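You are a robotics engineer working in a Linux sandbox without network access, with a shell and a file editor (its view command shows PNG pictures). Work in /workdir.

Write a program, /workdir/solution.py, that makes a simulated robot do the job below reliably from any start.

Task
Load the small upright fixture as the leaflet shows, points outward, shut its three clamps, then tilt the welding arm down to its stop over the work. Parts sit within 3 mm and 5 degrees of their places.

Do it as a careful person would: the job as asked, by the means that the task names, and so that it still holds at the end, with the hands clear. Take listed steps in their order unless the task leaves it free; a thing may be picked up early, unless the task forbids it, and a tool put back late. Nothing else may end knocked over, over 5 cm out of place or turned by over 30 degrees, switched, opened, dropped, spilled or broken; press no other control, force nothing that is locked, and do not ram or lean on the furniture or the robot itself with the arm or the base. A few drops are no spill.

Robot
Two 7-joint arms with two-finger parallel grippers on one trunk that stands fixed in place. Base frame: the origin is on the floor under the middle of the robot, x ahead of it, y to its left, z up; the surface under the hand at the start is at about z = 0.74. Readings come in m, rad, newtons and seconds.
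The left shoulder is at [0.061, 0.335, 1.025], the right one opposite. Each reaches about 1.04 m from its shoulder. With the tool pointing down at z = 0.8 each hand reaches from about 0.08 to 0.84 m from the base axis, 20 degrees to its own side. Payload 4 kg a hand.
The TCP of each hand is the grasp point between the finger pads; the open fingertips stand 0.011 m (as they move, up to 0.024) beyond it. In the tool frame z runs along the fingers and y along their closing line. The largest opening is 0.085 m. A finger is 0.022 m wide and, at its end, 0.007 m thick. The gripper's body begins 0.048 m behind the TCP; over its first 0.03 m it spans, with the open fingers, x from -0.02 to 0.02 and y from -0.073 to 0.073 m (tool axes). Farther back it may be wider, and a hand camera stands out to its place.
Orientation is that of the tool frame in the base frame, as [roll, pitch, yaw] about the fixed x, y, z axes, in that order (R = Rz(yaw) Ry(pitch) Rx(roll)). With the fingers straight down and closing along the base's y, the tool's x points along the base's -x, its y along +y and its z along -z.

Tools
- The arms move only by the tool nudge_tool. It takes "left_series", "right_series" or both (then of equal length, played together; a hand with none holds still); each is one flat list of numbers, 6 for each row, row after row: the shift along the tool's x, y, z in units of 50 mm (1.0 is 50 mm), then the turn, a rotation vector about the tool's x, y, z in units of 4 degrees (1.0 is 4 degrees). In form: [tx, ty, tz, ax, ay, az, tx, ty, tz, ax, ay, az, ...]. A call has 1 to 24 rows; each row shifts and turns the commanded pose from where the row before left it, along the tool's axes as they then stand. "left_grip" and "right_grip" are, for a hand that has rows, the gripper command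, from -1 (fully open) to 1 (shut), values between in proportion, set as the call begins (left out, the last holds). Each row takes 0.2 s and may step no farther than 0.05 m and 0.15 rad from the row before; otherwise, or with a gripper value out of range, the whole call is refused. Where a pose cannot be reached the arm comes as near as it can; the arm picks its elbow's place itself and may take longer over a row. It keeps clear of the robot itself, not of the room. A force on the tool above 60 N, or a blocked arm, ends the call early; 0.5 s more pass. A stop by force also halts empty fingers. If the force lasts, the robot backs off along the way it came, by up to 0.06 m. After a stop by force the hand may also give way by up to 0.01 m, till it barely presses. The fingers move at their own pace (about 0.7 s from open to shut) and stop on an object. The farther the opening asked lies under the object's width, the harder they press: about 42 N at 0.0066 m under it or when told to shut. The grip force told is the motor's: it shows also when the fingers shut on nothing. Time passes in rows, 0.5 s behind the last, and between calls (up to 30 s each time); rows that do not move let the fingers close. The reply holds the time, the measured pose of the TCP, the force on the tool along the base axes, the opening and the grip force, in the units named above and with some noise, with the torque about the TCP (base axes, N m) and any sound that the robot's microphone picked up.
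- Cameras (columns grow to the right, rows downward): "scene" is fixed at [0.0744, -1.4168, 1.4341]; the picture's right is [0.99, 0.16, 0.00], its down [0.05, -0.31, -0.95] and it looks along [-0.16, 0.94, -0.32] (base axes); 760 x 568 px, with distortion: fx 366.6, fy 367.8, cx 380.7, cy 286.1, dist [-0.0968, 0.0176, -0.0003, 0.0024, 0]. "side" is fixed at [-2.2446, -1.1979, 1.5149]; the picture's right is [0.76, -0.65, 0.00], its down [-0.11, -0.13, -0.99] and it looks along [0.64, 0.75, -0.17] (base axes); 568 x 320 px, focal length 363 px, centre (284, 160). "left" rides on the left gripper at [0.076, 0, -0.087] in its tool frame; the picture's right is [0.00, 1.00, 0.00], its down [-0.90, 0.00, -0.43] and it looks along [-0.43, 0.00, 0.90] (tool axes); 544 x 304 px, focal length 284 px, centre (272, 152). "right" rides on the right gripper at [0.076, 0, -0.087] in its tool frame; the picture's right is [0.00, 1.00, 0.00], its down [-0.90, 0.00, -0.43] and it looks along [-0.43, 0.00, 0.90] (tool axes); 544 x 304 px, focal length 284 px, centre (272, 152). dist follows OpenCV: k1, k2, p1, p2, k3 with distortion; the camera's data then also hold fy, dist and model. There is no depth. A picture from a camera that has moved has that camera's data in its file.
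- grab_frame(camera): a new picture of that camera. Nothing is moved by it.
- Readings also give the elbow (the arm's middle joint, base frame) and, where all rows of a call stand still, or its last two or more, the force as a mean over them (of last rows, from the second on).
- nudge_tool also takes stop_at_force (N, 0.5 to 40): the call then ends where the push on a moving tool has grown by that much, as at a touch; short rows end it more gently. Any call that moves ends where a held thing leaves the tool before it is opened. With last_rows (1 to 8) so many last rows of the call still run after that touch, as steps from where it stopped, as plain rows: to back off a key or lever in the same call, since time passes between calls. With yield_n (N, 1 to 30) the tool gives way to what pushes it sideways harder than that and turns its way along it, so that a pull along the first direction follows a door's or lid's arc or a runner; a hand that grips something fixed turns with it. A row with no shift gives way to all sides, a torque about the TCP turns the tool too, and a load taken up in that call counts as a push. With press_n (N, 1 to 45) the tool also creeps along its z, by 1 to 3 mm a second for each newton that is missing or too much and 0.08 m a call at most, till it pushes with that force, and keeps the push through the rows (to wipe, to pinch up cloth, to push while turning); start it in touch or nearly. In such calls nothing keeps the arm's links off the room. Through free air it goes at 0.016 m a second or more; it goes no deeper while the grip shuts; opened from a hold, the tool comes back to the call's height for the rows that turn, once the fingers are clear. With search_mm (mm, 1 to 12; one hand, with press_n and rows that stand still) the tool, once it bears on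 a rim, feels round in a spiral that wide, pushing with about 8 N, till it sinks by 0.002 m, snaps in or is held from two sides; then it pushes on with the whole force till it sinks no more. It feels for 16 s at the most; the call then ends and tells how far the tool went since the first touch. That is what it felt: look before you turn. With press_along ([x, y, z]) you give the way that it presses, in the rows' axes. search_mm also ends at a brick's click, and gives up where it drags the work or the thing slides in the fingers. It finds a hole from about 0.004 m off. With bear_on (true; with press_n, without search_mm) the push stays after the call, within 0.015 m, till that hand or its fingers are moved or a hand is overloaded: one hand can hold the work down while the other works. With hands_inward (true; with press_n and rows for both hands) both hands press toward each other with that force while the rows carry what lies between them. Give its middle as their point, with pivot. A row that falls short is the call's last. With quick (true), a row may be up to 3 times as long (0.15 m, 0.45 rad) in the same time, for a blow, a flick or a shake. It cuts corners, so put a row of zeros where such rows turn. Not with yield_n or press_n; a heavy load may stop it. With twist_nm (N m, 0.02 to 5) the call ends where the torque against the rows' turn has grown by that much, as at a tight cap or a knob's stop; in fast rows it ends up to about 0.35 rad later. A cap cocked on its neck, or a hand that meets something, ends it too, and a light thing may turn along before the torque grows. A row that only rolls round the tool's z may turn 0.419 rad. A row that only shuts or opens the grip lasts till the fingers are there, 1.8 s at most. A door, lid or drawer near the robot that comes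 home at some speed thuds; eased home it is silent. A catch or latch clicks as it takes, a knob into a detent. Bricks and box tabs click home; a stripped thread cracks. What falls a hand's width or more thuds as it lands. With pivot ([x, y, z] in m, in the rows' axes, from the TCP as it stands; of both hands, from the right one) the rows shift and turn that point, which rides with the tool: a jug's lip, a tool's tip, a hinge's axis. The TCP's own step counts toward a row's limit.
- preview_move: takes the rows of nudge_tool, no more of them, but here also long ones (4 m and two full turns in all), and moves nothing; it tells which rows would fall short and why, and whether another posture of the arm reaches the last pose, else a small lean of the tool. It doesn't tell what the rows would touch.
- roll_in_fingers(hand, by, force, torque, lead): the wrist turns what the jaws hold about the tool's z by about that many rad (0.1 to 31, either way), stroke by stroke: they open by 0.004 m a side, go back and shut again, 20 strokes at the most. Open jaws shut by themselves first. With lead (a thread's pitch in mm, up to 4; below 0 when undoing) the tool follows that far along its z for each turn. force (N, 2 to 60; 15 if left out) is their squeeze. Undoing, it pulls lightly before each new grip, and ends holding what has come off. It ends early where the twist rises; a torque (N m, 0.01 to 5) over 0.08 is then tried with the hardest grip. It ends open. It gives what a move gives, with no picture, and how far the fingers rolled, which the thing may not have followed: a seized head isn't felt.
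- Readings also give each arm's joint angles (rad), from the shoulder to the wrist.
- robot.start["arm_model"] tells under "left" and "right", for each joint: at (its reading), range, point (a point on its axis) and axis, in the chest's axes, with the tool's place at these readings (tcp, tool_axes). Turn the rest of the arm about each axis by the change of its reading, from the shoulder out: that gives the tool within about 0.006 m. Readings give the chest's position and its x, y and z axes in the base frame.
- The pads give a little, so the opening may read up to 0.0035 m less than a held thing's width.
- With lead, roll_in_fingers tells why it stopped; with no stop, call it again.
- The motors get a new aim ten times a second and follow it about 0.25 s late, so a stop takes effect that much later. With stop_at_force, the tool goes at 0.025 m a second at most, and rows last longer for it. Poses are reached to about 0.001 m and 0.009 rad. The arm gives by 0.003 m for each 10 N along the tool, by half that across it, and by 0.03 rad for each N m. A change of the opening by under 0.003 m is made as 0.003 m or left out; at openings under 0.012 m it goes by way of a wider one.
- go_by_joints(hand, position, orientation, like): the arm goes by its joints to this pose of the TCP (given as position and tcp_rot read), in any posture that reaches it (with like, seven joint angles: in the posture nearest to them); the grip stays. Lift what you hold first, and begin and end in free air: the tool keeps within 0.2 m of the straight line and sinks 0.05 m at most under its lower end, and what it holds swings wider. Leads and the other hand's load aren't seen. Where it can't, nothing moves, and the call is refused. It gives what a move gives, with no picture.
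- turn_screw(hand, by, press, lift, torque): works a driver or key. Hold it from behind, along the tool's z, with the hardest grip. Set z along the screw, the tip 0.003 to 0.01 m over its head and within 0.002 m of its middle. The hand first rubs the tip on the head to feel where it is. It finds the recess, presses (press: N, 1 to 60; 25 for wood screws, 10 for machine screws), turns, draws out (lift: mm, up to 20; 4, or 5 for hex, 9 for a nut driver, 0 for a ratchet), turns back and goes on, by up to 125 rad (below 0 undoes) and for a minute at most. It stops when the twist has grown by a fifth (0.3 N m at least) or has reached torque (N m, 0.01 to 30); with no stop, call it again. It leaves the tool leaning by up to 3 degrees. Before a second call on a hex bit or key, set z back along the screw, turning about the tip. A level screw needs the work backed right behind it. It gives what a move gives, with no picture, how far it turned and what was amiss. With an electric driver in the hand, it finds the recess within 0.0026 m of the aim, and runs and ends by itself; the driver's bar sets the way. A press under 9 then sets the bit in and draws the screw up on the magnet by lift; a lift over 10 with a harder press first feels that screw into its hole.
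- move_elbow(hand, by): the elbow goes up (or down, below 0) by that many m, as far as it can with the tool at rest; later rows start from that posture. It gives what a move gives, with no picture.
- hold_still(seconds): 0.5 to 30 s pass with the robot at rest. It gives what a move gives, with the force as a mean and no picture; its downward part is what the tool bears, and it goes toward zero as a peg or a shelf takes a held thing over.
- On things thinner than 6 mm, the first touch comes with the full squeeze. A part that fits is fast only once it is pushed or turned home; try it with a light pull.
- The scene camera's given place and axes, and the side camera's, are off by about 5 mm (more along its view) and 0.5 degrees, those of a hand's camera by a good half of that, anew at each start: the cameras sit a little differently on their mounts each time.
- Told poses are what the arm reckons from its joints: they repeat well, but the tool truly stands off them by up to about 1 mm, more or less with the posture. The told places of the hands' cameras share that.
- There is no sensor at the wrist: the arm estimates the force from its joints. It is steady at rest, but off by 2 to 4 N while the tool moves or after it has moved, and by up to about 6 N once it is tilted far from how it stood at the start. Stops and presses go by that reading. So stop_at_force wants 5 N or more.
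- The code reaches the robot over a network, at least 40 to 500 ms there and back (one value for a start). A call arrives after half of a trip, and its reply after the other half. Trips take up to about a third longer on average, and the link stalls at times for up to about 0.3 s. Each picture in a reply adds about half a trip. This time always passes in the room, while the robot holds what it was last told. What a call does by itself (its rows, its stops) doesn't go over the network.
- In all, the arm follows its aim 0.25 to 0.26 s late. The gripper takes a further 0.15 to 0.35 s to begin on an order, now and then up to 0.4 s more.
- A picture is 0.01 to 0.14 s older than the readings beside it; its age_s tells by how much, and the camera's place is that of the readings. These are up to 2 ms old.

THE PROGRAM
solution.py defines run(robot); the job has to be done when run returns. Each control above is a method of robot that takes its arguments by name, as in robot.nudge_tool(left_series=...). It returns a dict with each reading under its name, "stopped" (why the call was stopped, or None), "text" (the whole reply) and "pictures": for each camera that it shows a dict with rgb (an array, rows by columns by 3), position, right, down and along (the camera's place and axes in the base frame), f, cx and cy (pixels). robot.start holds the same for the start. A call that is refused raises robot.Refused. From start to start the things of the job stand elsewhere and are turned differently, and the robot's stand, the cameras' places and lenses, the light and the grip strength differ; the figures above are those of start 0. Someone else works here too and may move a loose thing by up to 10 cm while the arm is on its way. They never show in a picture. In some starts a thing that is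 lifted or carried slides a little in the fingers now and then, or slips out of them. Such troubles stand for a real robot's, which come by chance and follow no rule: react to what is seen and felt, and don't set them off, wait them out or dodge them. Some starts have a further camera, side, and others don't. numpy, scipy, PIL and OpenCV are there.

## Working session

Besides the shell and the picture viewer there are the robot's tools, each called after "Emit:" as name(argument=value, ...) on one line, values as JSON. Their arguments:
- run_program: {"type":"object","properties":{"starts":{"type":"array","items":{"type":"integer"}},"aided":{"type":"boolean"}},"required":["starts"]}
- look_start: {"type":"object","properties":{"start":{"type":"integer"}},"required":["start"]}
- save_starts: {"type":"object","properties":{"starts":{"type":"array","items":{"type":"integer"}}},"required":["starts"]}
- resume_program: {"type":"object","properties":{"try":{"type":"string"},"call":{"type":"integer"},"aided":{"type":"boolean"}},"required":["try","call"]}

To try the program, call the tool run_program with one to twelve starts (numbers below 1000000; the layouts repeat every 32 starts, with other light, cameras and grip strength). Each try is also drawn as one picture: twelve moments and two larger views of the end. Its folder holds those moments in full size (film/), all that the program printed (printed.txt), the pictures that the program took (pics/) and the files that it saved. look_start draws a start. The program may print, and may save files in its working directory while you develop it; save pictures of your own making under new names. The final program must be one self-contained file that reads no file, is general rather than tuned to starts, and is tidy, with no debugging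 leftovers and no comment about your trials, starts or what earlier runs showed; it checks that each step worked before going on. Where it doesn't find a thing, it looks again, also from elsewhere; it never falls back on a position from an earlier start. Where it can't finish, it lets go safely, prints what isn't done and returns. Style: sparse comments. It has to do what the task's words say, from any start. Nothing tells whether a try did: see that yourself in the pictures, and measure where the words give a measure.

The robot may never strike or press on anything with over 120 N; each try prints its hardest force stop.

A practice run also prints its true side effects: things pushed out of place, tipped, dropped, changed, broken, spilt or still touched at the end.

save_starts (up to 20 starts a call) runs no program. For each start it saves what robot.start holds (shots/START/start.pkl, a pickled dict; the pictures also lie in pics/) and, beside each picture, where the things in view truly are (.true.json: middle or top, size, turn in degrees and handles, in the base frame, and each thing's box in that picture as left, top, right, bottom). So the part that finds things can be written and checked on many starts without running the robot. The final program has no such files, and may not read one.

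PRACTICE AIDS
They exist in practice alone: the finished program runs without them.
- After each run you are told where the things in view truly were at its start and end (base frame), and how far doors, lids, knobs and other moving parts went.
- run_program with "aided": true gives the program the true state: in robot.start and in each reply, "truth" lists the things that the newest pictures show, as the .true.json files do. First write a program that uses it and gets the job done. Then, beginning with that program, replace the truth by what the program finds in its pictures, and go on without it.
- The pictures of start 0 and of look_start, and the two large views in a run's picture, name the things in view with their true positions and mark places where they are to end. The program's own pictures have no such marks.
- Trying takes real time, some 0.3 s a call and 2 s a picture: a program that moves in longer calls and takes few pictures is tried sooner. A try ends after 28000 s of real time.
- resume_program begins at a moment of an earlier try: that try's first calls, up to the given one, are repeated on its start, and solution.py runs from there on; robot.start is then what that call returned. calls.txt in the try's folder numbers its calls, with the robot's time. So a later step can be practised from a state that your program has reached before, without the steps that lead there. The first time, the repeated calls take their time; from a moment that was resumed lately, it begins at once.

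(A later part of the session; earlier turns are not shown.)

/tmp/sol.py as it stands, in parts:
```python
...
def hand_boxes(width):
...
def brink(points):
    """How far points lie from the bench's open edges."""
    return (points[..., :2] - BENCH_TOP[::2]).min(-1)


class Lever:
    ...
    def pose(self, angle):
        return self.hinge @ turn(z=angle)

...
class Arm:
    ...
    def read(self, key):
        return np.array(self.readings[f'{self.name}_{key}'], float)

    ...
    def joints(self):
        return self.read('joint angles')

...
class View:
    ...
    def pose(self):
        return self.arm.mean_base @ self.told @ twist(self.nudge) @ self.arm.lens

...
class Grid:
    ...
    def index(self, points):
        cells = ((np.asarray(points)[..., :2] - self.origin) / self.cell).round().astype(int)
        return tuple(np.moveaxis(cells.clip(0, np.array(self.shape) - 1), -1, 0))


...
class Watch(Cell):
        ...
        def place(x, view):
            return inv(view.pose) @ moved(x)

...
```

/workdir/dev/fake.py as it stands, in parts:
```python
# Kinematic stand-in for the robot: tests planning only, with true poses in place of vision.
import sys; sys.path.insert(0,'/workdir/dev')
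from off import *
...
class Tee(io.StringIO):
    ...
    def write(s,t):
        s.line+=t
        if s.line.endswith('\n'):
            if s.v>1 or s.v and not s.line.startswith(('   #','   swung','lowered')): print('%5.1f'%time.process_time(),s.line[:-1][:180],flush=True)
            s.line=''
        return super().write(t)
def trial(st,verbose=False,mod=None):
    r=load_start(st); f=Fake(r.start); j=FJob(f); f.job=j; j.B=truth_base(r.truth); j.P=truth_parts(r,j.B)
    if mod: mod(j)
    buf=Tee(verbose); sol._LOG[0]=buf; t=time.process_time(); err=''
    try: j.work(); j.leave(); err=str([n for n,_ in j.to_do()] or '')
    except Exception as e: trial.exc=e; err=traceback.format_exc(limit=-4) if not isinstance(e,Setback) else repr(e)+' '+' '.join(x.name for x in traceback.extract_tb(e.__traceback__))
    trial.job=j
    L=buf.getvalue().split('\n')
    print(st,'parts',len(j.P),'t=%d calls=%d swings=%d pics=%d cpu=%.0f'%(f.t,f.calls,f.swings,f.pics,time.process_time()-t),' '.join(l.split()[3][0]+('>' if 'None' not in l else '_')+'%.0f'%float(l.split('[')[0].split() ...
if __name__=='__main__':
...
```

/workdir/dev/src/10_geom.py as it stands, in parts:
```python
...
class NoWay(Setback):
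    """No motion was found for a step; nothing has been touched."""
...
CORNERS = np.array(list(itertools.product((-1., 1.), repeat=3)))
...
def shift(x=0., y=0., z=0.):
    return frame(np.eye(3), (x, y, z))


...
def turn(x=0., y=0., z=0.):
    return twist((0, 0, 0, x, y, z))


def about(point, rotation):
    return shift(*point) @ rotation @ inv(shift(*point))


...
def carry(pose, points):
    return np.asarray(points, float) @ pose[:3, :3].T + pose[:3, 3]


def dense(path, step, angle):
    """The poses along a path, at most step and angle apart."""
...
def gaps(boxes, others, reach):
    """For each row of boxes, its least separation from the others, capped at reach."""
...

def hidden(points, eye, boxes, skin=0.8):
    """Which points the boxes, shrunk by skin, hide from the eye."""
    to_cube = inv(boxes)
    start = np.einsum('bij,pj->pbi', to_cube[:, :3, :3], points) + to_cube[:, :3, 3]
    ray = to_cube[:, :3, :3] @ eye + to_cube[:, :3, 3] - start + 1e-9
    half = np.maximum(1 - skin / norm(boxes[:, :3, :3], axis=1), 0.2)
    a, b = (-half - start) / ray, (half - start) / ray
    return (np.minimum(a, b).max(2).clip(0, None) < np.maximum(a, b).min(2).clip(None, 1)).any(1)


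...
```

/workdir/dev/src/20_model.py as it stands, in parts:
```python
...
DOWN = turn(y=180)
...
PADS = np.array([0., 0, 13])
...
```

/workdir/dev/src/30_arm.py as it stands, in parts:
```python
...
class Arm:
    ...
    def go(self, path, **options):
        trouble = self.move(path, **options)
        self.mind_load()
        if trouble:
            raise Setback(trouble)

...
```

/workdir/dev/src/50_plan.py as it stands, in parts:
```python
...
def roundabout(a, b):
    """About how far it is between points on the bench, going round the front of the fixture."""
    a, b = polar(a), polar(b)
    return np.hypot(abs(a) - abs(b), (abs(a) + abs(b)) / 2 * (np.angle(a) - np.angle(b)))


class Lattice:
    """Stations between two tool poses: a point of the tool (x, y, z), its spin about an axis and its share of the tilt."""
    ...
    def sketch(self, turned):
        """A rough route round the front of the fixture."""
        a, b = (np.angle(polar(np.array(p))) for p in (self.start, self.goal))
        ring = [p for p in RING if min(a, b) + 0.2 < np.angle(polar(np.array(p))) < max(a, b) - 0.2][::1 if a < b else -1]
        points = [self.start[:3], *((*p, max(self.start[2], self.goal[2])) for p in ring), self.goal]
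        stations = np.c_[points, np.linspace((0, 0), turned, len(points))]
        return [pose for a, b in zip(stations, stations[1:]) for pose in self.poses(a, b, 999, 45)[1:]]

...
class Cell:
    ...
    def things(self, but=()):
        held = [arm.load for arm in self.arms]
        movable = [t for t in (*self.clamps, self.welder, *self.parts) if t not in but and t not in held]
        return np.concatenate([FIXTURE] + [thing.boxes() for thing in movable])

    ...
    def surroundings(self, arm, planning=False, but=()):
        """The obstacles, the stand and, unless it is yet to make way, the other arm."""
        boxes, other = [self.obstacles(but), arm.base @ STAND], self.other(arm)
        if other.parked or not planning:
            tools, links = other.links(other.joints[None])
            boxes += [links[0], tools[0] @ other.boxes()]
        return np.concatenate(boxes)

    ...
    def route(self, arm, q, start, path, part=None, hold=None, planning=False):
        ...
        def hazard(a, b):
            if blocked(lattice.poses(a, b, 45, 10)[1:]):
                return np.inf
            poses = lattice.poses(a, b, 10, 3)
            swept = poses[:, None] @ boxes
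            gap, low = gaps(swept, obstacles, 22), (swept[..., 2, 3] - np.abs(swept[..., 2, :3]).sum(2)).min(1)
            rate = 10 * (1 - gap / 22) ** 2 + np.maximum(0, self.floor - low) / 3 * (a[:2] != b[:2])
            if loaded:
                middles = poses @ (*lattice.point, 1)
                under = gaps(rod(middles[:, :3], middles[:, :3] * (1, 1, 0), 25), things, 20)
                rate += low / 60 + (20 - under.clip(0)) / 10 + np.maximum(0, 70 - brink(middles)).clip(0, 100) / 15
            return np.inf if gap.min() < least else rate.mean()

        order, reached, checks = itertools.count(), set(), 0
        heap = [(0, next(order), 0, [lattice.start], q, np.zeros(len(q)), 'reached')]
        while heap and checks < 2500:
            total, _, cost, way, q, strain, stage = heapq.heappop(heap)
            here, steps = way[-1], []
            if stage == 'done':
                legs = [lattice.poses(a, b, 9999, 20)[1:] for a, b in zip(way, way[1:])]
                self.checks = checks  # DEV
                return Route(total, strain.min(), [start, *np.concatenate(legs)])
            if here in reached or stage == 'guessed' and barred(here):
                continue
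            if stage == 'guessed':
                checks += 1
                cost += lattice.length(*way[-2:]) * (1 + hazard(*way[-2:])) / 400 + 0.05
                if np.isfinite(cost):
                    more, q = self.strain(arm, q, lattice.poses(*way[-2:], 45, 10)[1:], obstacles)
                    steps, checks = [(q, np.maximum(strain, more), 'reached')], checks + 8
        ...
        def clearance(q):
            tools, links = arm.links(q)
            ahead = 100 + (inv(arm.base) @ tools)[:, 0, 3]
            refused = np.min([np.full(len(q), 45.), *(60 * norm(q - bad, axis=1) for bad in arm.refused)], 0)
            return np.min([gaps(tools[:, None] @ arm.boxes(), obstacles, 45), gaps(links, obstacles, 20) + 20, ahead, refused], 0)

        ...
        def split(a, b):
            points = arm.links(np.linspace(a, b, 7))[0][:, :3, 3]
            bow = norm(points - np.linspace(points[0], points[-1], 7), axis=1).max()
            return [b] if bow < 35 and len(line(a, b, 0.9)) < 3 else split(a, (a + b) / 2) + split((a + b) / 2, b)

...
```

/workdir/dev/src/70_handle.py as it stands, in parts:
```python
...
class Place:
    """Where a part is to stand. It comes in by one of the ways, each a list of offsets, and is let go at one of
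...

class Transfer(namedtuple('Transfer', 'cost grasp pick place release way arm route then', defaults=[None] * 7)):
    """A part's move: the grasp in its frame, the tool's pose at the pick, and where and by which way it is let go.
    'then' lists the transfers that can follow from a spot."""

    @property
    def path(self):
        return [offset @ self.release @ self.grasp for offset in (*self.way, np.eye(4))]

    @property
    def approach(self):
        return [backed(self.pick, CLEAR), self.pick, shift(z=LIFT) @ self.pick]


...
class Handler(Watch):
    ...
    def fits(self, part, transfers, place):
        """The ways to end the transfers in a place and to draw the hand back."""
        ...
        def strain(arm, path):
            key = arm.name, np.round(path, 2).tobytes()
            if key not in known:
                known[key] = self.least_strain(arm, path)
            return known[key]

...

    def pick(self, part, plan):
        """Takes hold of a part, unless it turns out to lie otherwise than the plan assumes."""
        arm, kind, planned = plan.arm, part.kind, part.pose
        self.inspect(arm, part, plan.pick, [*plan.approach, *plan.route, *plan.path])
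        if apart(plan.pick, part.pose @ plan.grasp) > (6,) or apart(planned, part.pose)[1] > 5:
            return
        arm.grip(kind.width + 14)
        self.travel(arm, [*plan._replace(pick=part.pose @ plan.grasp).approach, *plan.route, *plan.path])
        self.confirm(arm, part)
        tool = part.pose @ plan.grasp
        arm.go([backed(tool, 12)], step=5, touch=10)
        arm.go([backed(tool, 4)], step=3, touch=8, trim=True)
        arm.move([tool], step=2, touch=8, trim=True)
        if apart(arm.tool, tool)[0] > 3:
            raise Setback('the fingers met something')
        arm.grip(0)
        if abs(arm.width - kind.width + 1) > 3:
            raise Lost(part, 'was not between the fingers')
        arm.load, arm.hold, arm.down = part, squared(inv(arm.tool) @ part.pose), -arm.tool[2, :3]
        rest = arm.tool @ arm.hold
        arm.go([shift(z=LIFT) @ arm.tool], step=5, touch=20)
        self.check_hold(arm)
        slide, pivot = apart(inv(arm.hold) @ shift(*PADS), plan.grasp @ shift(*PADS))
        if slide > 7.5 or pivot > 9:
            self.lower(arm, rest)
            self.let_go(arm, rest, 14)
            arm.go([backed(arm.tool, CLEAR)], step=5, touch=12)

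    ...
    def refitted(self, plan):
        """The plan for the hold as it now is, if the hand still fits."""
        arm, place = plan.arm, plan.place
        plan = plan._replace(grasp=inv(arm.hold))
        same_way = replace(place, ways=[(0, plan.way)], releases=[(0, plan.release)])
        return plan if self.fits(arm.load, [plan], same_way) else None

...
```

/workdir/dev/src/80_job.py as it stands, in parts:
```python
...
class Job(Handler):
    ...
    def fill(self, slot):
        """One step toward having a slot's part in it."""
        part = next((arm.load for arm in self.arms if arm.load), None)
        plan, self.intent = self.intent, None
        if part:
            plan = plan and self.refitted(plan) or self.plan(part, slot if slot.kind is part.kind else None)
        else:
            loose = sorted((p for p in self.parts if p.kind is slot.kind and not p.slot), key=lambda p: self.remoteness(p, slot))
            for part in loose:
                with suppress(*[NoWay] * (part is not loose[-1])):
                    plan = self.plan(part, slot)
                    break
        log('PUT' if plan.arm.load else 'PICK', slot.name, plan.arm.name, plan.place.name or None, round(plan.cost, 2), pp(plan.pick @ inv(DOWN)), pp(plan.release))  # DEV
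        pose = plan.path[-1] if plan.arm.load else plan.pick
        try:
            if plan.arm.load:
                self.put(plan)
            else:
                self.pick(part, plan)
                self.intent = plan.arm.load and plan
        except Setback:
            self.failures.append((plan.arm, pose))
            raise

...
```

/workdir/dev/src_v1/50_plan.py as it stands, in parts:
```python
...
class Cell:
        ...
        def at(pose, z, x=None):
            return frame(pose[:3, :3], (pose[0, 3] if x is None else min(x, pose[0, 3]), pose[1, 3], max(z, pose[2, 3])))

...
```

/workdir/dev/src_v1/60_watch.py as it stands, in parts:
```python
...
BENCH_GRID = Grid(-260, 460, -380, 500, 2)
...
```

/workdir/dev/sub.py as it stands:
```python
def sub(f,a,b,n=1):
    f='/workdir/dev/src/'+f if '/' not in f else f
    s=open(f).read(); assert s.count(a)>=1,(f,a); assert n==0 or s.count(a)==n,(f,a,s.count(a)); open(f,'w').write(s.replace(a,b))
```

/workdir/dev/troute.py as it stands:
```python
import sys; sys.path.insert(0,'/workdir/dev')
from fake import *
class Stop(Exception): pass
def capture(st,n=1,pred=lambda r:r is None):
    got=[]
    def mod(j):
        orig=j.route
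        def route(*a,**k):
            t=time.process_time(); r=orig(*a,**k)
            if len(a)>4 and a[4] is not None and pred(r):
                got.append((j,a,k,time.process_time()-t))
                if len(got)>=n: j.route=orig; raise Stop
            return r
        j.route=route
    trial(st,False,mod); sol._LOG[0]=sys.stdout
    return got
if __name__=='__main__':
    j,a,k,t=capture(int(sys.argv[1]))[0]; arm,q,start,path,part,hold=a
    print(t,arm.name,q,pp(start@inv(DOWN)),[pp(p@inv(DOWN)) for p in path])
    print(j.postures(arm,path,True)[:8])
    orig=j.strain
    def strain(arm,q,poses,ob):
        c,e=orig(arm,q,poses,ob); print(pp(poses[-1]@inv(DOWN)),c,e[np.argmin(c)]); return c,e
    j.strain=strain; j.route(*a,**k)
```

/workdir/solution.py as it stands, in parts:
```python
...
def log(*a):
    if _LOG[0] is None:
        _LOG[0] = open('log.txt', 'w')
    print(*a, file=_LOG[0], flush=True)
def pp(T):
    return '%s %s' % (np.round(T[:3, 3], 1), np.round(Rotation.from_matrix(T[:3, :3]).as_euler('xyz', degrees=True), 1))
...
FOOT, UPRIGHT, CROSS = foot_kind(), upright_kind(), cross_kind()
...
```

```bash
cd /workdir; export OMP_NUM_THREADS=1 OPENBLAS_NUM_THREADS=1; sed -i 's/print(pp(poses\[-1\]@inv(DOWN)),c,e\[np.argmin(c)\])/print(pp(poses[0]@inv(DOWN)),pp(poses[-1]@inv(DOWN)),len(c),c.min().round(2),e[np.argmin(c)])/' dev/troute.py; timeout 200 python -W ignore dev/troute.py 0 2>&1 | cut -c1-400 > /tmp/o.txt; grep -n -A12 "^Stop" /tmp/o.txt | head -30;  tail -n +30 /tmp/o.txt | awk 'NR%4==0' | cut -c1-170
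```

```text
13:Stop
14-
15-2.295962652 right [[-0.34  0.8   0.    1.79 -0.8   0.82 -0.8 ]
16- [-0.62  0.84 -0.43  1.79 -0.4   0.66 -1.13]
17- [-0.83  0.96 -0.8   1.79  0.12  0.62 -1.59]
18- [-0.97  1.13 -1.1   1.79  0.6   0.72 -2.01]
19- [-0.07  0.84  0.43  1.79 -1.08  1.04 -0.59]
20- [-1.04  1.32 -1.37  1.79  0.94  0.91 -2.28]
21- [ 0.15  0.96  0.8   1.79 -1.27  1.3  -0.48]
22- [ 0.28  1.13  1.1   1.79 -1.43  1.56 -0.42]
23- [-0.34  0.8   0.    1.79  2.34 -0.82  2.34]
24- [-0.07  0.84  0.43  1.79  2.06 -1.04  2.55]
25- [-0.97  1.13 -1.1   1.79 -2.54 -0.72  1.13]
 [ 0.35  1.32  1.37  1.79 -1.58  1.84 -0.4 ]
 [ 0.35  1.32  1.37  1.79  1.56 -1.84  2.74]
 [-2.79 -1.32 -1.78  1.79  1.56 -1.84  2.74]
[ 148.2 -248.5   47.9] [ -0. -32.  78.] [ 148.2 -248.5   47.9] [ -0. -32.  78.] 28 0.0 [-0.37  0.81  0.01  1.77 -0.79  0.84 -0.78]
[ 148.4 -237.1   48. ] [  1.6 -31.4  67.4] [ 147.1 -229.    49.3] [  0. -20.  -0.] 28 0.0 [ 0.4   0.66  0.55  2.14 -1.43  0.32 -1.8 ]
[ 149.2 -237.5  107.9] [ -0. -32.  78.] [ 149.2 -237.5  107.9] [ -0. -32.  78.] 28 0.0 [-0.33  0.68  0.04  1.76 -0.74  0.95 -0.9 ]
[ 149.2 -237.5   86.3] [ -0. -32.  78.] [ 149.2 -237.5  162.9] [ -0. -32.  78.] 28 0.0 [-0.31  0.59  0.07  1.71 -0.69  1.06 -1.  ]
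[ 108.2 -248.5   74.5] [ -0. -32.  78.] [ -11.8 -248.5   74.5] [ -0. -32.  78.] 28 0.21 [-1.37  1.23 -1.41  2.22  0.97  0.8  -2.35]
[ 148.4 -237.1   78.8] [  1.6 -31.4  67.4] [ 147.1 -229.   109.3] [  0. -20.  -0.] 28 0.0 [ 0.43  0.51  0.57  2.09 -0.86  0.37 -2.34]
[ 146.1 -240.    75.8] [  0. -20.  -0.] [ 146.1 -240.    75.8] [  0. -20.  -0.] 20 0.0 [ 0.47  0.62  0.68  2.13 -1.26  0.41 -1.93]
[ 147.4 -248.1   51.3] [  1.6 -31.4  67.4] [ 146.1 -240.    75.8] [  0. -20.  -0.] 28 0.0 [ 0.47  0.62  0.68  2.13 -1.27  0.41 -1.93]
[ 108.9 -240.2  107.9] [ -0. -32.  78.] [ -11.8 -248.5  107.9] [ -0. -32.  78.] 28 0.08 [-1.39  1.19 -1.51  2.19  0.88  0.87 -2.34]
[ 146.1 -240.   109.3] [  0. -20.  -0.] [ 146.1 -240.   109.3] [  0. -20.  -0.] 21 0.0 [ 0.39  0.51  0.56  2.1  -0.87  0.37 -2.3 ]
[ 149.2 -237.5   85.9] [ -0. -32.  78.] [ 149.2 -237.5  237.9] [ -0. -32.  78.] 28 0.0 [-0.3   0.49  0.09  1.61 -0.63  1.23 -1.13]
[ 147.4 -248.1   85.6] [  1.6 -31.4  67.4] [ 146.1 -240.   164.3] [  0. -20.  -0.] 28 0.0 [ 0.48  0.39  0.65  2.03 -0.58  0.5  -2.58]
[ 148.2 -248.5  162.9] [ -0. -32.  78.] [ 148.2 -248.5  162.9] [ -0. -32.  78.] 28 0.0 [-0.33  0.6   0.07  1.7  -0.68  1.08 -0.98]
[ -11.8 -248.5   47.9] [ -0. -32.  78.] [ -11.8 -248.5   47.9] [ -0. -32.  78.] 23 0.27 [-1.35  1.27 -1.34  2.23  1.05  0.75 -2.37]
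[ -49.3 -243.    74.5] [ -0. -32.  78.] [ -86.8 -237.5   74.5] [ -0. -32.  78.] 23 1.49 [-1.51  1.18 -1.42  2.43  1.03  0.72 -2.41]
[ 147.4 -248.1   71.8] [  1.6 -31.4  67.4] [ 146.1 -240.   239.3] [  0. -20.  -0.] 28 0.0 [ 0.82  0.36  1.1   1.91 -0.56  0.78 -2.59]
[ 148.2 -248.5   85.9] [ -0. -32.  78.] [ 148.2 -248.5  237.9] [ -0. -32.  78.] 28 0.0 [-0.32  0.49  0.09  1.6  -0.63  1.25 -1.11]
[ 148.4 -237.1   83. ] [  1.6 -31.4  67.4] [ 147.1 -229.   329.3] [  0. -20.  -0.] 28 0.0 [ 1.09  0.54  1.69  1.71 -0.76  1.23 -2.45]
[ 108.9 -240.2  162.9] [ -0. -32.  78.] [ -11.8 -248.5  162.9] [ -0. -32.  78.] 28 0.0 [-0.49  0.35  0.09  2.17 -0.68  0.97 -0.71]
[ 147.1 -229.   152.6] [  0. -20.  -0.] [ 147.1 -229.   239.3] [  0. -20.  -0.] 21 0.0 [ 0.89  0.39  1.19  1.91 -0.61  0.81 -2.57]
[ 108.2 -248.5  162.9] [ -0. -32.  78.] [ -11.8 -248.5  162.9] [ -0. -32.  78.] 28 0.0 [-0.49  0.35  0.09  2.17 -0.68  0.97 -0.71]
[ 148.4 -237.1  106.3] [  1.6 -31.4  67.4] [ 147.1 -229.   329.3] [  0. -20.  -0.] 28 0.0 [ 1.09  0.55  1.69  1.71 -0.77  1.24 -2.44]
[ 146.1 -240.   152.6] [  0. -20.  -0.] [ 146.1 -240.   239.3] [  0. -20.  -0.] 21 0.0 [ 0.72  0.31  0.94  1.91 -0.46  0.74 -2.69]
[ 109.9 -237.5  162.9] [ -0. -32.  78.] [ -86.8 -237.5  162.9] [ -0. -32.  78.] 28 0.91 [-1.64  0.84 -1.54  2.33  0.42  0.77 -1.94]
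[ 146.1 -240.    87.3] [  0. -20.  -0.] [ 146.1 -240.   239.3] [  0. -20.  -0.] 20 0.0 [ 0.77  0.33  1.02  1.91 -0.51  0.76 -2.64]
[ 148.4 -237.1  172.4] [  1.6 -31.4  67.4] [ 147.1 -229.   239.3] [  0. -20.  -0.] 28 0.0 [ 0.83  0.35  1.07  1.91 -0.53  0.77 -2.65]
[ 146.1 -240.   201.8] [  0. -20.  -0.] [ 146.1 -240.   239.3] [  0. -20.  -0.] 20 0.0 [ 0.85  0.38  1.17  1.91 -0.61  0.8  -2.55]
[ 109.1 -237.5  162.9] [ -0. -32.  78.] [-131.8 -237.5  162.9] [ -0. -32.  78.] 28 1.47 [-1.81  0.85 -1.63  2.43  0.41  0.79 -1.91]
[ -11.8 -248.5  151.3] [ -0. -32.  78.] [ -11.8 -248.5  237.9] [ -0. -32.  78.] 24 0.0 [-0.48  0.2   0.09  2.05 -0.58  1.18 -0.9 ]
[ -49.3 -243.   162.9] [ -0. -32.  78.] [ -86.8 -237.5  162.9] [ -0. -32.  78.] 23 0.91 [-1.64  0.84 -1.54  2.33  0.42  0.77 -1.94]
[ 147.1 -229.    89.3] [  0. -20.  -0.] [ 147.1 -229.   329.3] [  0. -20.  -0.] 20 0.0 [ 1.1   0.46  1.6   1.71 -0.67  1.17 -2.53]
[ 149.2 -237.5  204.2] [ -0. -32.  78.] [ 149.2 -237.5  327.9] [ -0. -32.  78.] 28 0.0 [-0.29  0.4   0.1   1.43 -0.59  1.45 -1.28]
[ -86.8 -237.5  107.9] [ -0. -32.  78.] [ -86.8 -237.5  107.9] [ -0. -32.  78.] 13 1.33 [-1.55  1.14 -1.55  2.4   0.88  0.8  -2.37]
[ 148.4 -237.1  183.6] [  1.6 -31.4  67.4] [ 147.1 -229.   329.3] [  0. -20.  -0.] 28 0.0 [ 1.09  0.56  1.7   1.71 -0.78  1.25 -2.43]
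[ 148.4 -237.1  114.9] [  1.5 -31.5  68.6] [ 147.1 -229.   439.3] [  0. -20.  -0.] 28 0.0 [ 1.07  0.47  1.74  1.38 -0.66  1.52 -2.59]
[ 148.2 -248.5   91.3] [ -0. -32.  78.] [ 148.2 -248.5  437.9] [ -0. -32.  78.] 28 0.0 [-0.62  0.42 -0.43  1.09 -0.39  1.67 -1.59]
[ 147.4 -248.1  114.9] [  1.5 -31.5  68.6] [ 146.1 -240.   439.3] [  0. -20.  -0.] 28 0.0 [ 1.04  0.47  1.74  1.39 -0.67  1.52 -2.56]
[ 146.1 -240.   205.5] [  0. -20.  -0.] [ 146.1 -240.   329.3] [  0. -20.  -0.] 20 0.0 [ 1.07  0.52  1.67  1.71 -0.74  1.22 -2.44]
[ 108.2 -248.5  237.9] [ -0. -32.  78.] [ -11.8 -248.5  237.9] [ -0. -32.  78.] 24 0.0 [-0.45  0.2   0.13  2.05 -0.59  1.19 -0.89]
[ 128.2 -238.4  238. ] [  1.6 -31.4  67.4] [ -13.9 -240.   239.3] [  0. -20.  -0.] 24 0.5 [-2.06 -0.94 -0.89  2.26  2.12 -1.53  1.43]
[ 147.1 -229.   269.3] [  0. -20.  -0.] [ 147.1 -229.   329.3] [  0. -20.  -0.] 18 0.0 [ 1.09  0.54  1.69  1.71 -0.76  1.24 -2.45]
[ 147.1 -229.   116.2] [  0. -20.  -0.] [ 147.1 -229.   439.3] [  0. -20.  -0.] 20 0.0 [ 1.08  0.41  1.67  1.38 -0.59  1.47 -2.65]
[ 127.4 -248.1  238. ] [  1.6 -31.4  67.4] [ -13.9 -240.   239.3] [  0. -20.  -0.] 24 0.5 [-1.94  0.26 -2.08  2.26 -2.72 -0.69 -0.4 ]
[ 146.1 -240.   116.2] [  0. -20.  -0.] [ 146.1 -240.   439.3] [  0. -20.  -0.] 20 0.0 [ 1.06  0.41  1.67  1.39 -0.59  1.47 -2.62]
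[ 146.1 -240.   269.3] [  0. -20.  -0.] [ 146.1 -240.   329.3] [  0. -20.  -0.] 18 0.0 [ 1.07  0.53  1.68  1.71 -0.76  1.23 -2.42]
[ 107.7 -229.   239.3] [  0. -20.  -0.] [ -88.9 -229.   239.3] [  0. -20.  -0.] 18 1.34 [-1.98 -0.96 -0.6   2.4   2.31 -1.61  1.58]
[ 148.4 -237.1  249.3] [  1.6 -31.4  67.4] [ 147.1 -229.   329.3] [  0. -20.  -0.] 24 0.0 [ 1.09  0.55  1.7   1.71 -0.77  1.24 -2.44]
[ 119.  -198.3  239.3] [  0. -20.  -0.] [-133.9   78.2  239.3] [  0. -20.  -0.] 18 0.07 [ 0.41  0.32 -1.12  1.98 -2.42 -1.12 -1.87]
[ -12.6 -248.1  114.9] [  1.5 -31.5  68.6] [ -13.9 -240.   439.3] [  0. -20.  -0.] 23 0.54 [-1.19 -0.38 -0.66  1.69  2.74 -1.45  0.52]
[ 118.  -246.7  238. ] [  1.6 -31.4  67.4] [ -88.9 -229.   239.3] [  0. -20.  -0.] 24 1.34 [-1.98 -0.96 -0.6   2.4   2.31 -1.61  1.58]
[ 106.9 -238.2  239.3] [  0. -20.  -0.] [ -88.9 -229.   239.3] [  0. -20.  -0.] 18 1.34 [-1.99 -0.96 -0.59  2.4   2.31 -1.61  1.59]
[ -12.6 -248.1  183.6] [  1.6 -31.4  67.4] [ -13.9 -240.   329.3] [  0. -20.  -0.] 23 0.24 [-1.14 -0.36 -0.72  2.03  2.72 -1.09  0.55]
[ 106.9 -226.3  239.3] [  0. -20.  -0.] [-133.9 -210.   239.3] [  0. -20.  -0.] 18 1.71 [-2.19  0.53 -2.73  2.47 -2.65 -0.92 -0.82]
[ -35.8 -218.5  237.9] [ -0. -32.  78.] [-131.8  -98.5  237.9] [ -0. -32.  78.] 21 1.47 [-1.7   0.57 -2.09  2.43  0.05  0.68 -2.2 ]
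[ -11.8 -248.5   91.3] [ -0. -32.  78.] [ -11.8 -248.5  437.9] [ -0. -32.  78.] 23 0.16 [-1.6   0.62 -1.87  1.53  0.09  1.54 -2.02]
[ 106.9 -229.   239.3] [  0. -20.  -0.] [-133.9 -229.   239.3] [  0. -20.  -0.] 18 1.73 [-2.24  0.57 -2.69  2.47 -2.64 -0.93 -0.73]
[ -27.6 -229.3  238. ] [  1.6 -31.4  67.4] [-133.9  -90.   239.3] [  0. -20.  -0.] 21 1.62 [-0.67 -0.7  -0.85  2.34  2.59 -0.99  0.09]
[ -10.2 -248.7   83.2] [  0.5 -32.   87.5] [ -13.9 -240.   329.3] [  0. -20.  -0.] 23 0.0 [ 1.34 -0.51  0.8   2.07  0.59  1.18  2.44]
[ 147.4 -248.1  197.4] [  1.6 -31.4  67.4] [ 146.1 -240.   439.3] [  0. -20.  -0.] 28 0.0 [ 1.05  0.46  1.74  1.39 -0.66  1.52 -2.57]
```

```bash
cd /workdir; python - <<'EOF'
s=open('dev/src/70_handle.py').read()
head=s[:s.index('class Transfer(')]
tail=s[s.index('    def pick(self, part, plan):'):]
mid='''class Transfer(namedtuple('Transfer', 'arm grasp pick place release way route', defaults=[()])):
    """A part's move: the grasp in its frame, the tool's pose at the pick, and where and by which way it is let go."""

    @property
    def path(self):
        return [offset @ self.release @ self.grasp for offset in (*self.way, np.eye(4))]

    @property
    def approach(self):
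        return [backed(self.pick, CLEAR), self.pick, shift(z=LIFT) @ self.pick]


CLEAR, LIFT = 22, 15
Station = namedtuple('Station', 'place release way')


def backed(tool, distance):
    return tool @ shift(z=-distance)


class Planner(Watch):
    """Chooses arms, grasps and spots on the bench that take a part to its slot, and the routes between them."""

    def __init__(self, robot):
        super().__init__(robot)
        self.failures = []

    def cramp(self, part, tools, steps, width, least):
        """The cost of the hand's nearness to other things over the steps(tools); infinite under the least clearance."""
        hand, obstacles, gap = hand_boxes(round(width)), self.obstacles([part])[:-1], np.full(len(tools), 12.)
        for poses in steps(tools):
            live = np.flatnonzero(gap > least)
            for batch in np.array_split(live, 1 + len(live) // 1000) if len(live) else ():
                boxes = poses[batch, None] @ hand
                fingers, body = lowest(boxes[:, :10]), lowest(boxes[:, 10:])
                gap[batch] = np.min([gap[batch], gaps(boxes, obstacles, 12), 12 * (fingers > 1), body - 8], 0)
        return np.where(gap > least, 3 / np.maximum(gap, least), np.inf)

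    def stretch(self, tools, lean):
        """A first guess at the cost of some tool poses, for each arm."""
        span = np.stack([arm.chain.span(inv(arm.base) @ tools) for arm in self.arms_in_use], -1)
        cost = np.maximum(0, 320 - span) / 60 + np.maximum(0, span - 660) / 80
        for k, arm in enumerate(self.arms_in_use):
            cost[..., k] += 0.2 * arm.parked + self.misgiving(arm, tools)
        able = (span > 258) & (span < 725) & (-tools[..., 2, 2, None] > np.cos(np.radians(lean)))
        return np.where(able, cost, np.inf)

    def misgiving(self, arm, tools):
        """The extra cost of poses near which something has failed before."""
        return sum(1.5 * (norm((tools - pose) * (60, 60, 60, 1), axis=(-2, -1)) < 20) for other, pose in self.failures if other is arm)

    def picks(self, part, poses, grasps):
        """The costs, by pose, grasp and arm, of taking hold of a part."""
        tools = poses[:, None] @ grasps
        costs = self.stretch(tools, 53)
        able = np.isfinite(costs).any(2)
        costs[able] += self.cramp(part, tools[able], lambda t: (backed(t, d) for d in (0, CLEAR / 2, CLEAR)),
                                  part.kind.width + 14, 1.2)[:, None]
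        return costs

    def puts(self, part, place, grasps):
        """A place's stations and the costs, by station, grasp and arm, of putting a part there and drawing back."""
        more, releases = map(np.array, zip(*place.releases))
        tools = releases[:, None] @ grasps
        reach = self.stretch(tools, place.lean) + more[:, None, None]
        able, stations, costs = np.isfinite(reach).any(2), [], []
        for cost, way in place.ways:
            offsets = dense([offset @ place.pose for offset in way] + [place.pose], 15, 5)[::-1] @ inv(place.pose)
            stations += [Station(place, release, way) for release in releases]
            costs.append(reach + cost)
            costs[-1][able] += self.cramp(part, tools[able], lambda t: (offset @ t for offset in offsets),
                                          part.kind.width + place.spread, 0.5)[:, None]
        return stations, np.concatenate(costs)

    def spots(self, part, goal):
        """The place made of free spots on the bench, on the way to a goal, at which a part can be set down."""
        kind, free = part.kind, self.free.astype(np.uint8)
        for b in np.concatenate([self.things([part]), self.clutter]):
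            corners = np.stack(BENCH_GRID.index(carry(b, CORNERS))[::-1], 1).astype(np.int32)
            cv2.fillConvexPoly(free, cv2.convexHull(corners), 0)
        room, points = cv2.distanceTransform(free, cv2.DIST_L2, 3) * BENCH_GRID.cell, BENCH_GRID.points[::8, ::8]
        cost = np.maximum(0, 85 - room[::8, ::8]) / 40 + np.maximum(0, 150 - brink(points)) / 120
        order = cost + (roundabout(points, part.middle) + roundabout(points, goal - (100, 0, 0))) / 500
        order[(room[::8, ::8] < 36) | (points[..., 0] > 190)] = np.inf
        rests = [max((rest @ s for rest in kind.rests for s in kind.symmetries), key=lambda r: r[2, :3] @ part.pose[2, :3])]
        releases = []
        for _ in range(16):
            k = np.unravel_index(order.argmin(), order.shape)
            if np.isfinite(order[k]):
                poses = (shift(*points[k]) @ turn(z=yaw) @ rest for yaw in range(0, 360, 30)
                         for rest in rests + [np.eye(4)] * (kind is UPRIGHT))
                releases += [(cost[k], pose) for pose in poses if room[BENCH_GRID.index(carry(pose, kind.points))].min() > 12]
            order[norm(points - points[k], axis=2) < 60] = np.inf
        if not releases:
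            raise NoWay('no free spot on the bench')
        return Place('', kind, np.eye(4), [(0, [shift(z=38)])], releases)

    def plan(self, part, slot):
        """The first transfer on a part's way to its slot, with regrips if need be. Without a slot it is just set down."""
        kind, holder = part.kind, next((arm for arm in self.arms if arm.load is part), None)
        own = [(np.inf, inv(holder.hold))] * bool(holder) + kind.grasps
        costs, grasps = map(np.array, zip(*[(cost, s @ grasp) for s in kind.symmetries for cost, grasp in own]))
        first = self.picks(part, part.pose[None], grasps)[0] + costs[:, None]
        if holder:
            first[:] = np.inf
            first[0, self.arms_in_use.index(holder)] = 0
        goals, last = self.puts(part, slot or self.spots(part, part.middle), grasps if slot else grasps[:1])
        if slot:
            twins = [norm((inv(s) @ grasps)[:, None] - grasps, axis=(2, 3)).argmin(1) for s in kind.symmetries]
            goals = [goal._replace(release=goal.release @ inv(s)) for s in kind.symmetries for goal in goals]
            last = np.concatenate([last[:, twin] for twin in twins])
        else:
            grasps, first = grasps[:1], first[:1]
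        cost, plan = self.cheapest(part, grasps, first[None], goals, last)
        if slot and cost > (30 if holder else 8):
            ranks = [np.argsort(c)[:n] for c, n in ((first.min(1), 20), (last.min((0, 2)) + costs, 30), (costs, 24))]
            some = np.unique(np.concatenate(ranks))
            spots, middle = self.puts(part, self.spots(part, slot.pose[:3, 3]), grasps[some])
            picks = self.picks(part, np.array([spot.release for spot in spots]), grasps[some]) + costs[some, None]
            regripped = self.cheapest(part, grasps[some], np.r_[picks, first[None, some]], spots + goals, np.r_[middle, last[:, some]])
            cost, plan = min((cost, plan), regripped, key=lambda item: item[0])
        if plan is None:
            raise NoWay(f'no way to move the {kind.name} on')
        return plan

    def cheapest(self, part, grasps, picks, stations, puts):
        """The cost of the best chain of transfers, and its first. Spots come first both in picks and in stations;
        then follows the part's own pose in picks, and the goals in stations. Chains are tried out in the order of their
        guessed costs, and what one trial shows corrects the guesses for similar transfers."""
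        start, releases = len(picks) - 1, np.array([station.release for station in stations])
        poses, nodes = np.r_[releases[:start], [part.pose]], np.where(np.arange(len(stations)) < start, np.arange(len(stations)), -1)
        ends = np.array([carry(station.way[0] @ station.release, part.kind.middle) for station in stations])
        ahead, edges = np.where(nodes < 0, 0, np.inf), []
        for sources, count in ((range(start), 12), (range(start), 12), ([start], 2000)):
            known = ahead.copy()
            for k in sources:
                turning = np.degrees(np.arccos(((releases[:, :3, :3] * poses[k, :3, :3]).sum((1, 2)) / 2 - 0.5).clip(-1, 1)))
                way = 3 + roundabout(ends, carry(poses[k], part.kind.middle)) / 350 + turning / 200
                guess = picks[k] + puts + way[:, None, None]
                for arm in range(picks.shape[2]):
                    total = (guess[..., arm] + known[:, None]).ravel()
                    best = [n for n in np.argpartition(total, min(count, total.size - 1))[:count] if np.isfinite(total[n])]
                    edges += [(k, *divmod(n, len(grasps)), arm, guess[..., arm].flat[n]) for n in best]
                    if k < start:
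                        ahead[k] = min(ahead[k], total.min())
        if not edges:
            return np.inf, None
        *indices, cost = np.unique(edges, axis=0).T
        source, station, grasp, arm = np.array(indices, int)
        target, stage, trials, effort = nodes[station], np.zeros(len(cost), int), {}, 0
        traits = [(tools[:, :3, [0, 2, 3]] * (1, 1.6, 1 / 130)).reshape(-1, 9)
                  for tools in (poses[source] @ grasps[grasp], releases[station] @ grasps[grasp])]
        while effort < 700:
            doubted, to_go = cost + (2 - stage) * effort / 120, np.r_[np.full(start + 1, np.inf), 0]
            for _ in range(4):
                np.minimum.at(to_go, source, doubted + to_go[target])
            if to_go[start] == np.inf:
                break
            chain = []
            while not chain or target[chain[-1]] >= 0:
                chain.append(np.where(source == (target[chain[-1]] if chain else start), doubted + to_go[target], np.inf).argmin())
            e = min(chain[::-1], key=lambda e: stage[e])
            if stage[e] == 2:
                log('   chain', effort, [(trials[e].arm.name, trials[e].release[:3, 3].round(), cost[e].round(1)) for e in chain])  # DEV
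                return to_go[start], trials[chain[0]]
            held = source[e] == start and self.arms_in_use[arm[e]].load is part
            if stage[e] == 0:
                trials[e] = Transfer(self.arms_in_use[arm[e]], grasps[grasp[e]], poses[source[e]] @ grasps[grasp[e]], *stations[station[e]])
                surprise, causes = self.try_postures(trials[e], held)
            else:
                trials[e], surprise = self.try_route(part, trials[e], held)
                causes = (0, 1)
            log('   trial', stage[e], trials[e].arm.name, pp(trials[e].pick @ inv(DOWN)), pp(trials[e].path[-1] @ inv(DOWN)), cost[e].round(1), round(surprise, 1), causes)  # DEV
            likeness = np.exp(-sum(((traits[k] - traits[k][e]) ** 2).sum(1) for k in causes)) * (arm == arm[e]) * (stage <= stage[e])
            cost = np.maximum(1, cost + likeness * min(surprise, 4) / 2)
            cost[e] += surprise - min(surprise, 4) / 2
            effort += 1 + stage[e] * (8 if surprise < np.inf else 24)
            stage[e] += 1
        return np.inf, None

    def least_strain(self, arm, path, from_here=False):
        if from_here:
            return self.strain(arm, arm.joints[None], dense(path, 45, 10), self.surroundings(arm))[0][0]
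        postures = self.postures(arm, path, planning=True)
        return postures[0][0] if postures else np.inf

    def try_postures(self, transfer, held):
        """How much more awkward than usual a transfer is for the arm, and at which of its ends."""
        arm, path = transfer.arm, transfer.path
        apiece = 0 if held else self.least_strain(arm, transfer.approach), self.least_strain(arm, path)
        if max(apiece) == np.inf:
            return np.inf, [np.argmax(apiece)]
        lattice = Lattice(shift(z=30) @ transfer.pick, path[0], np.zeros(3), (0, 0, 1))
        in_one = (self.least_strain(arm, [transfer.pick, *lattice.sketch(turned), *path], held) + k
                  for k, turned in enumerate(lattice.turns))
        return next((total for total in in_one if total < 4 + max(apiece)), 4 + max(apiece)) - 0.7, (0, 1)

    def try_route(self, part, transfer, held):
        """A transfer with its route, and how much worse than usual that is."""
        arm, start = transfer.arm, transfer.pick if held else transfer.approach[-1]
        q = [arm.joints] if held else [q for _, q in self.postures(arm, transfer.approach[::-1], planning=True)]
        route = q and self.route(arm, np.array(q), start, transfer.path, part, inv(transfer.grasp), planning=True)
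        if not route:
            return transfer, np.inf
        usual = 0.5 + roundabout(start[:3, 3], transfer.path[0][:3, 3]) / 200 + transfer.path[0][2, 3] / 120
        return transfer._replace(route=route.poses), (route.cost - usual) / 2


def squared(hold):
    """A part's pose in the hand once the pads have centred it and turned its nearest face to them."""
    axis = hold[:3, np.abs(hold[1, :3]).argmax()]
    spin = np.degrees(np.cross(axis * np.sign(axis[1]), (0, 1, 0)))
    hold = about(PADS, turn(*spin)) @ hold
    return shift(y=-hold[1, 3]) @ hold


class Handler(Planner):
    """Picks and places."""

'''
open('dev/src/70_handle.py','w').write(head+mid+tail)
import sys; sys.path.insert(0,'/workdir/dev')
from sub import sub
sub('70_handle.py',"        return plan if self.fits(arm.load, [plan], same_way) else None","        return plan if np.isfinite(self.puts(arm.load, same_way, plan.grasp[None])[1]).any() else None")
sub('10_geom.py','def hidden(','''def lowest(boxes):
    """For each row of boxes, the height of its lowest corner."""
    return (boxes[..., 2, 3] - np.abs(boxes[..., 2, :3]).sum(-1)).min(-1)


def hidden(''')
sub('50_plan.py',"(swept[..., 2, 3] - np.abs(swept[..., 2, :3]).sum(2)).min(1)","lowest(swept)")
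sub('50_plan.py',"                self.checks = checks  # DEV\n","")
sub('80_job.py',"round(plan.cost, 2), pp(plan.pick","0, pp(plan.pick")
sub('/workdir/dev/fake.py',"('   #','   swung','lowered')","('   #','   swung','lowered','   route ')")
sub('/workdir/dev/fake.py',"+'%.0f'%float(l.split('[')[0].split()[-1]) if"," if")
EOF
export OMP_NUM_THREADS=1 OPENBLAS_NUM_THREADS=1; time timeout 120 python -W ignore dev/fake.py 0 -v > /tmp/o.txt 2>&1; grep -v "   trial" /tmp/o.txt | head -60; grep -c "trial" /tmp/o.txt
```

```text
0 parts 5 t=38 calls=11 swings=4 pics=4 cpu=4  Traceback (most recent call last):
  File "/workdir/dev/fake.py", line 93, in trial
    try: j.work(); j.leave(); err=str([n for n,_ in j.to_do()] or '')
         ~~~~~~^^
  File "/tmp/sol.py", line 2016, in work
    step()
    ~~~~^^
  File "/tmp/sol.py", line 1883, in fill
    plan = self.plan(part, slot)
  File "/tmp/sol.py", line 1645, in plan
    own = [(np.inf, inv(holder.hold))] * bool(holder) + kind.grasps
                        ^^^^^^^^^^^
AttributeError: 'NoneType' object has no attribute 'hold'

1
real	0m5.143s
user	0m4.841s
sys	0m0.169s
```

```bash
cd /workdir; python - <<'EOF'
import sys; sys.path.insert(0,'/workdir/dev')
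from sub import sub
sub('70_handle.py',"own = [(np.inf, inv(holder.hold))] * bool(holder) + kind.grasps","own = [(np.inf, inv(holder.hold)), *kind.grasps] if holder else kind.grasps")
EOF
export OMP_NUM_THREADS=1 OPENBLAS_NUM_THREADS=1; time timeout 120 python -W ignore dev/fake.py 0 -v > /tmp/o.txt 2>&1; grep -v "   trial" /tmp/o.txt | head -60; grep -c "trial" /tmp/o.txt
```

```text
  8.5    chain 39 [('right', array([-100., -220.,    0.]), 4.9), ('left', array([  0., -75.,  30.]), 9.4)]
  8.5 PICK right foot right None 0 [ -90.9 -225.2   33.1] [  0.  22. -11.] [-100. -220.    0.] [  0.   0. -60.]
 10.8 PUT right foot right None 0 [ -90.9 -225.2   33.1] [  0.  22. -11.] [-100. -220.    0.] [  0.   0. -60.]
 11.5    chain 10 [('left', array([  0., -75.,  30.]), 6.8)]
 11.5 PICK right foot left right foot 0 [-105.7 -210.2   31.5] [ -0.  45. 120.] [  0.  -75.2  29.8] [0. 0. 0.]
 16.7 PUT right foot left right foot 0 [-105.7 -210.2   31.5] [ -0.  45. 120.] [  0.  -75.2  29.8] [0. 0. 0.]
 17.2 slot right foot [-0. -0.  0.] 0.0
 72.9    chain 241 [('left', array([-132., -108.,    0.]), 9.7), ('left', array([ 0., 75., 30.]), 8.5)]
 72.9 PICK left foot left None 0 [ 142.5 -227.2   32.9] [  0.  32. 168.] [-132. -108.    0.] [ 0.  0. 90.]
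 74.0 PUT left foot left None 0 [ 142.5 -227.2   32.9] [  0.  32. 168.] [-132. -108.    0.] [ 0.  0. 90.]
 77.6    chain 24 [('left', array([ 0., 75., 30.]), 7.7)]
 77.6 PICK left foot left left foot 0 [-132.   -97.6   32.2] [-0. 40. 90.] [ 0.  75.2 29.8] [   0.    0. -180.]
 79.5 PUT left foot left left foot 0 [-132.   -97.6   32.2] [-0. 40. 90.] [ 0.  75.2 29.8] [   0.    0. -180.]
 80.6 slot left foot [-0. -0.  0.] 0.0
 85.7    chain 26 [('left', array([140., 180.,   0.]), 5.4), ('left', array([ -0., -76.,  35.]), 5.7)]
 85.7 PICK right upright left None 0 [ 13.2 228.8  28.5] [-0. 28.  2.] [140. 180.   0.] [  0.   0. -90.]
 89.8 PUT right upright left None 0 [ 13.2 228.8  28.5] [-0. 28.  2.] [140. 180.   0.] [  0.   0. -90.]
 91.3    chain 10 [('left', array([ -0., -76.,  35.]), 5.6)]
 91.3 PICK right upright left right upright 0 [140.  174.  161.6] [ 0.  0. 90.] [ -0.3 -76.5  34.8] [  0.   0. 180.]
 94.9 PUT right upright left right upright 0 [140.  174.  161.6] [ 0.  0. 90.] [ -0.3 -76.5  34.8] [  0.   0. 180.]
 96.0 slot right upright [-0.3 -1.3  0. ] 0.0
103.7    chain 51 [('left', array([-20., 260.,   0.]), 6.8), ('left', array([-0., 76., 35.]), 3.4)]
103.7 PICK left upright left None 0 [ 20.2 284.2  28.5] [ -0. -28. 178.] [-20. 260.   0.] [ 0.  0. 30.]
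107.8 PUT left upright left None 0 [ 20.2 284.2  28.5] [ -0. -28. 178.] [-20. 260.   0.] [ 0.  0. 30.]
108.9    chain 10 [('left', array([-0., 76., 35.]), 3.8)]
108.9 PICK left upright left left upright 0 [-25.2 257.  161.6] [ 0.  0. 30.] [-0.3 76.5 34.8] [0. 0. 0.]
112.6 PUT left upright left left upright 0 [-25.2 257.  161.6] [ 0.  0. 30.] [-0.3 76.5 34.8] [0. 0. 0.]
112.8 slot left upright [-0.3  1.3  0. ] 0.0
load the cross tube: no way to move the cross tube on
117.8 SETBACK no way to move the cross tube on
185
real	2m0.016s
user	1m57.079s
sys	0m2.605s
```

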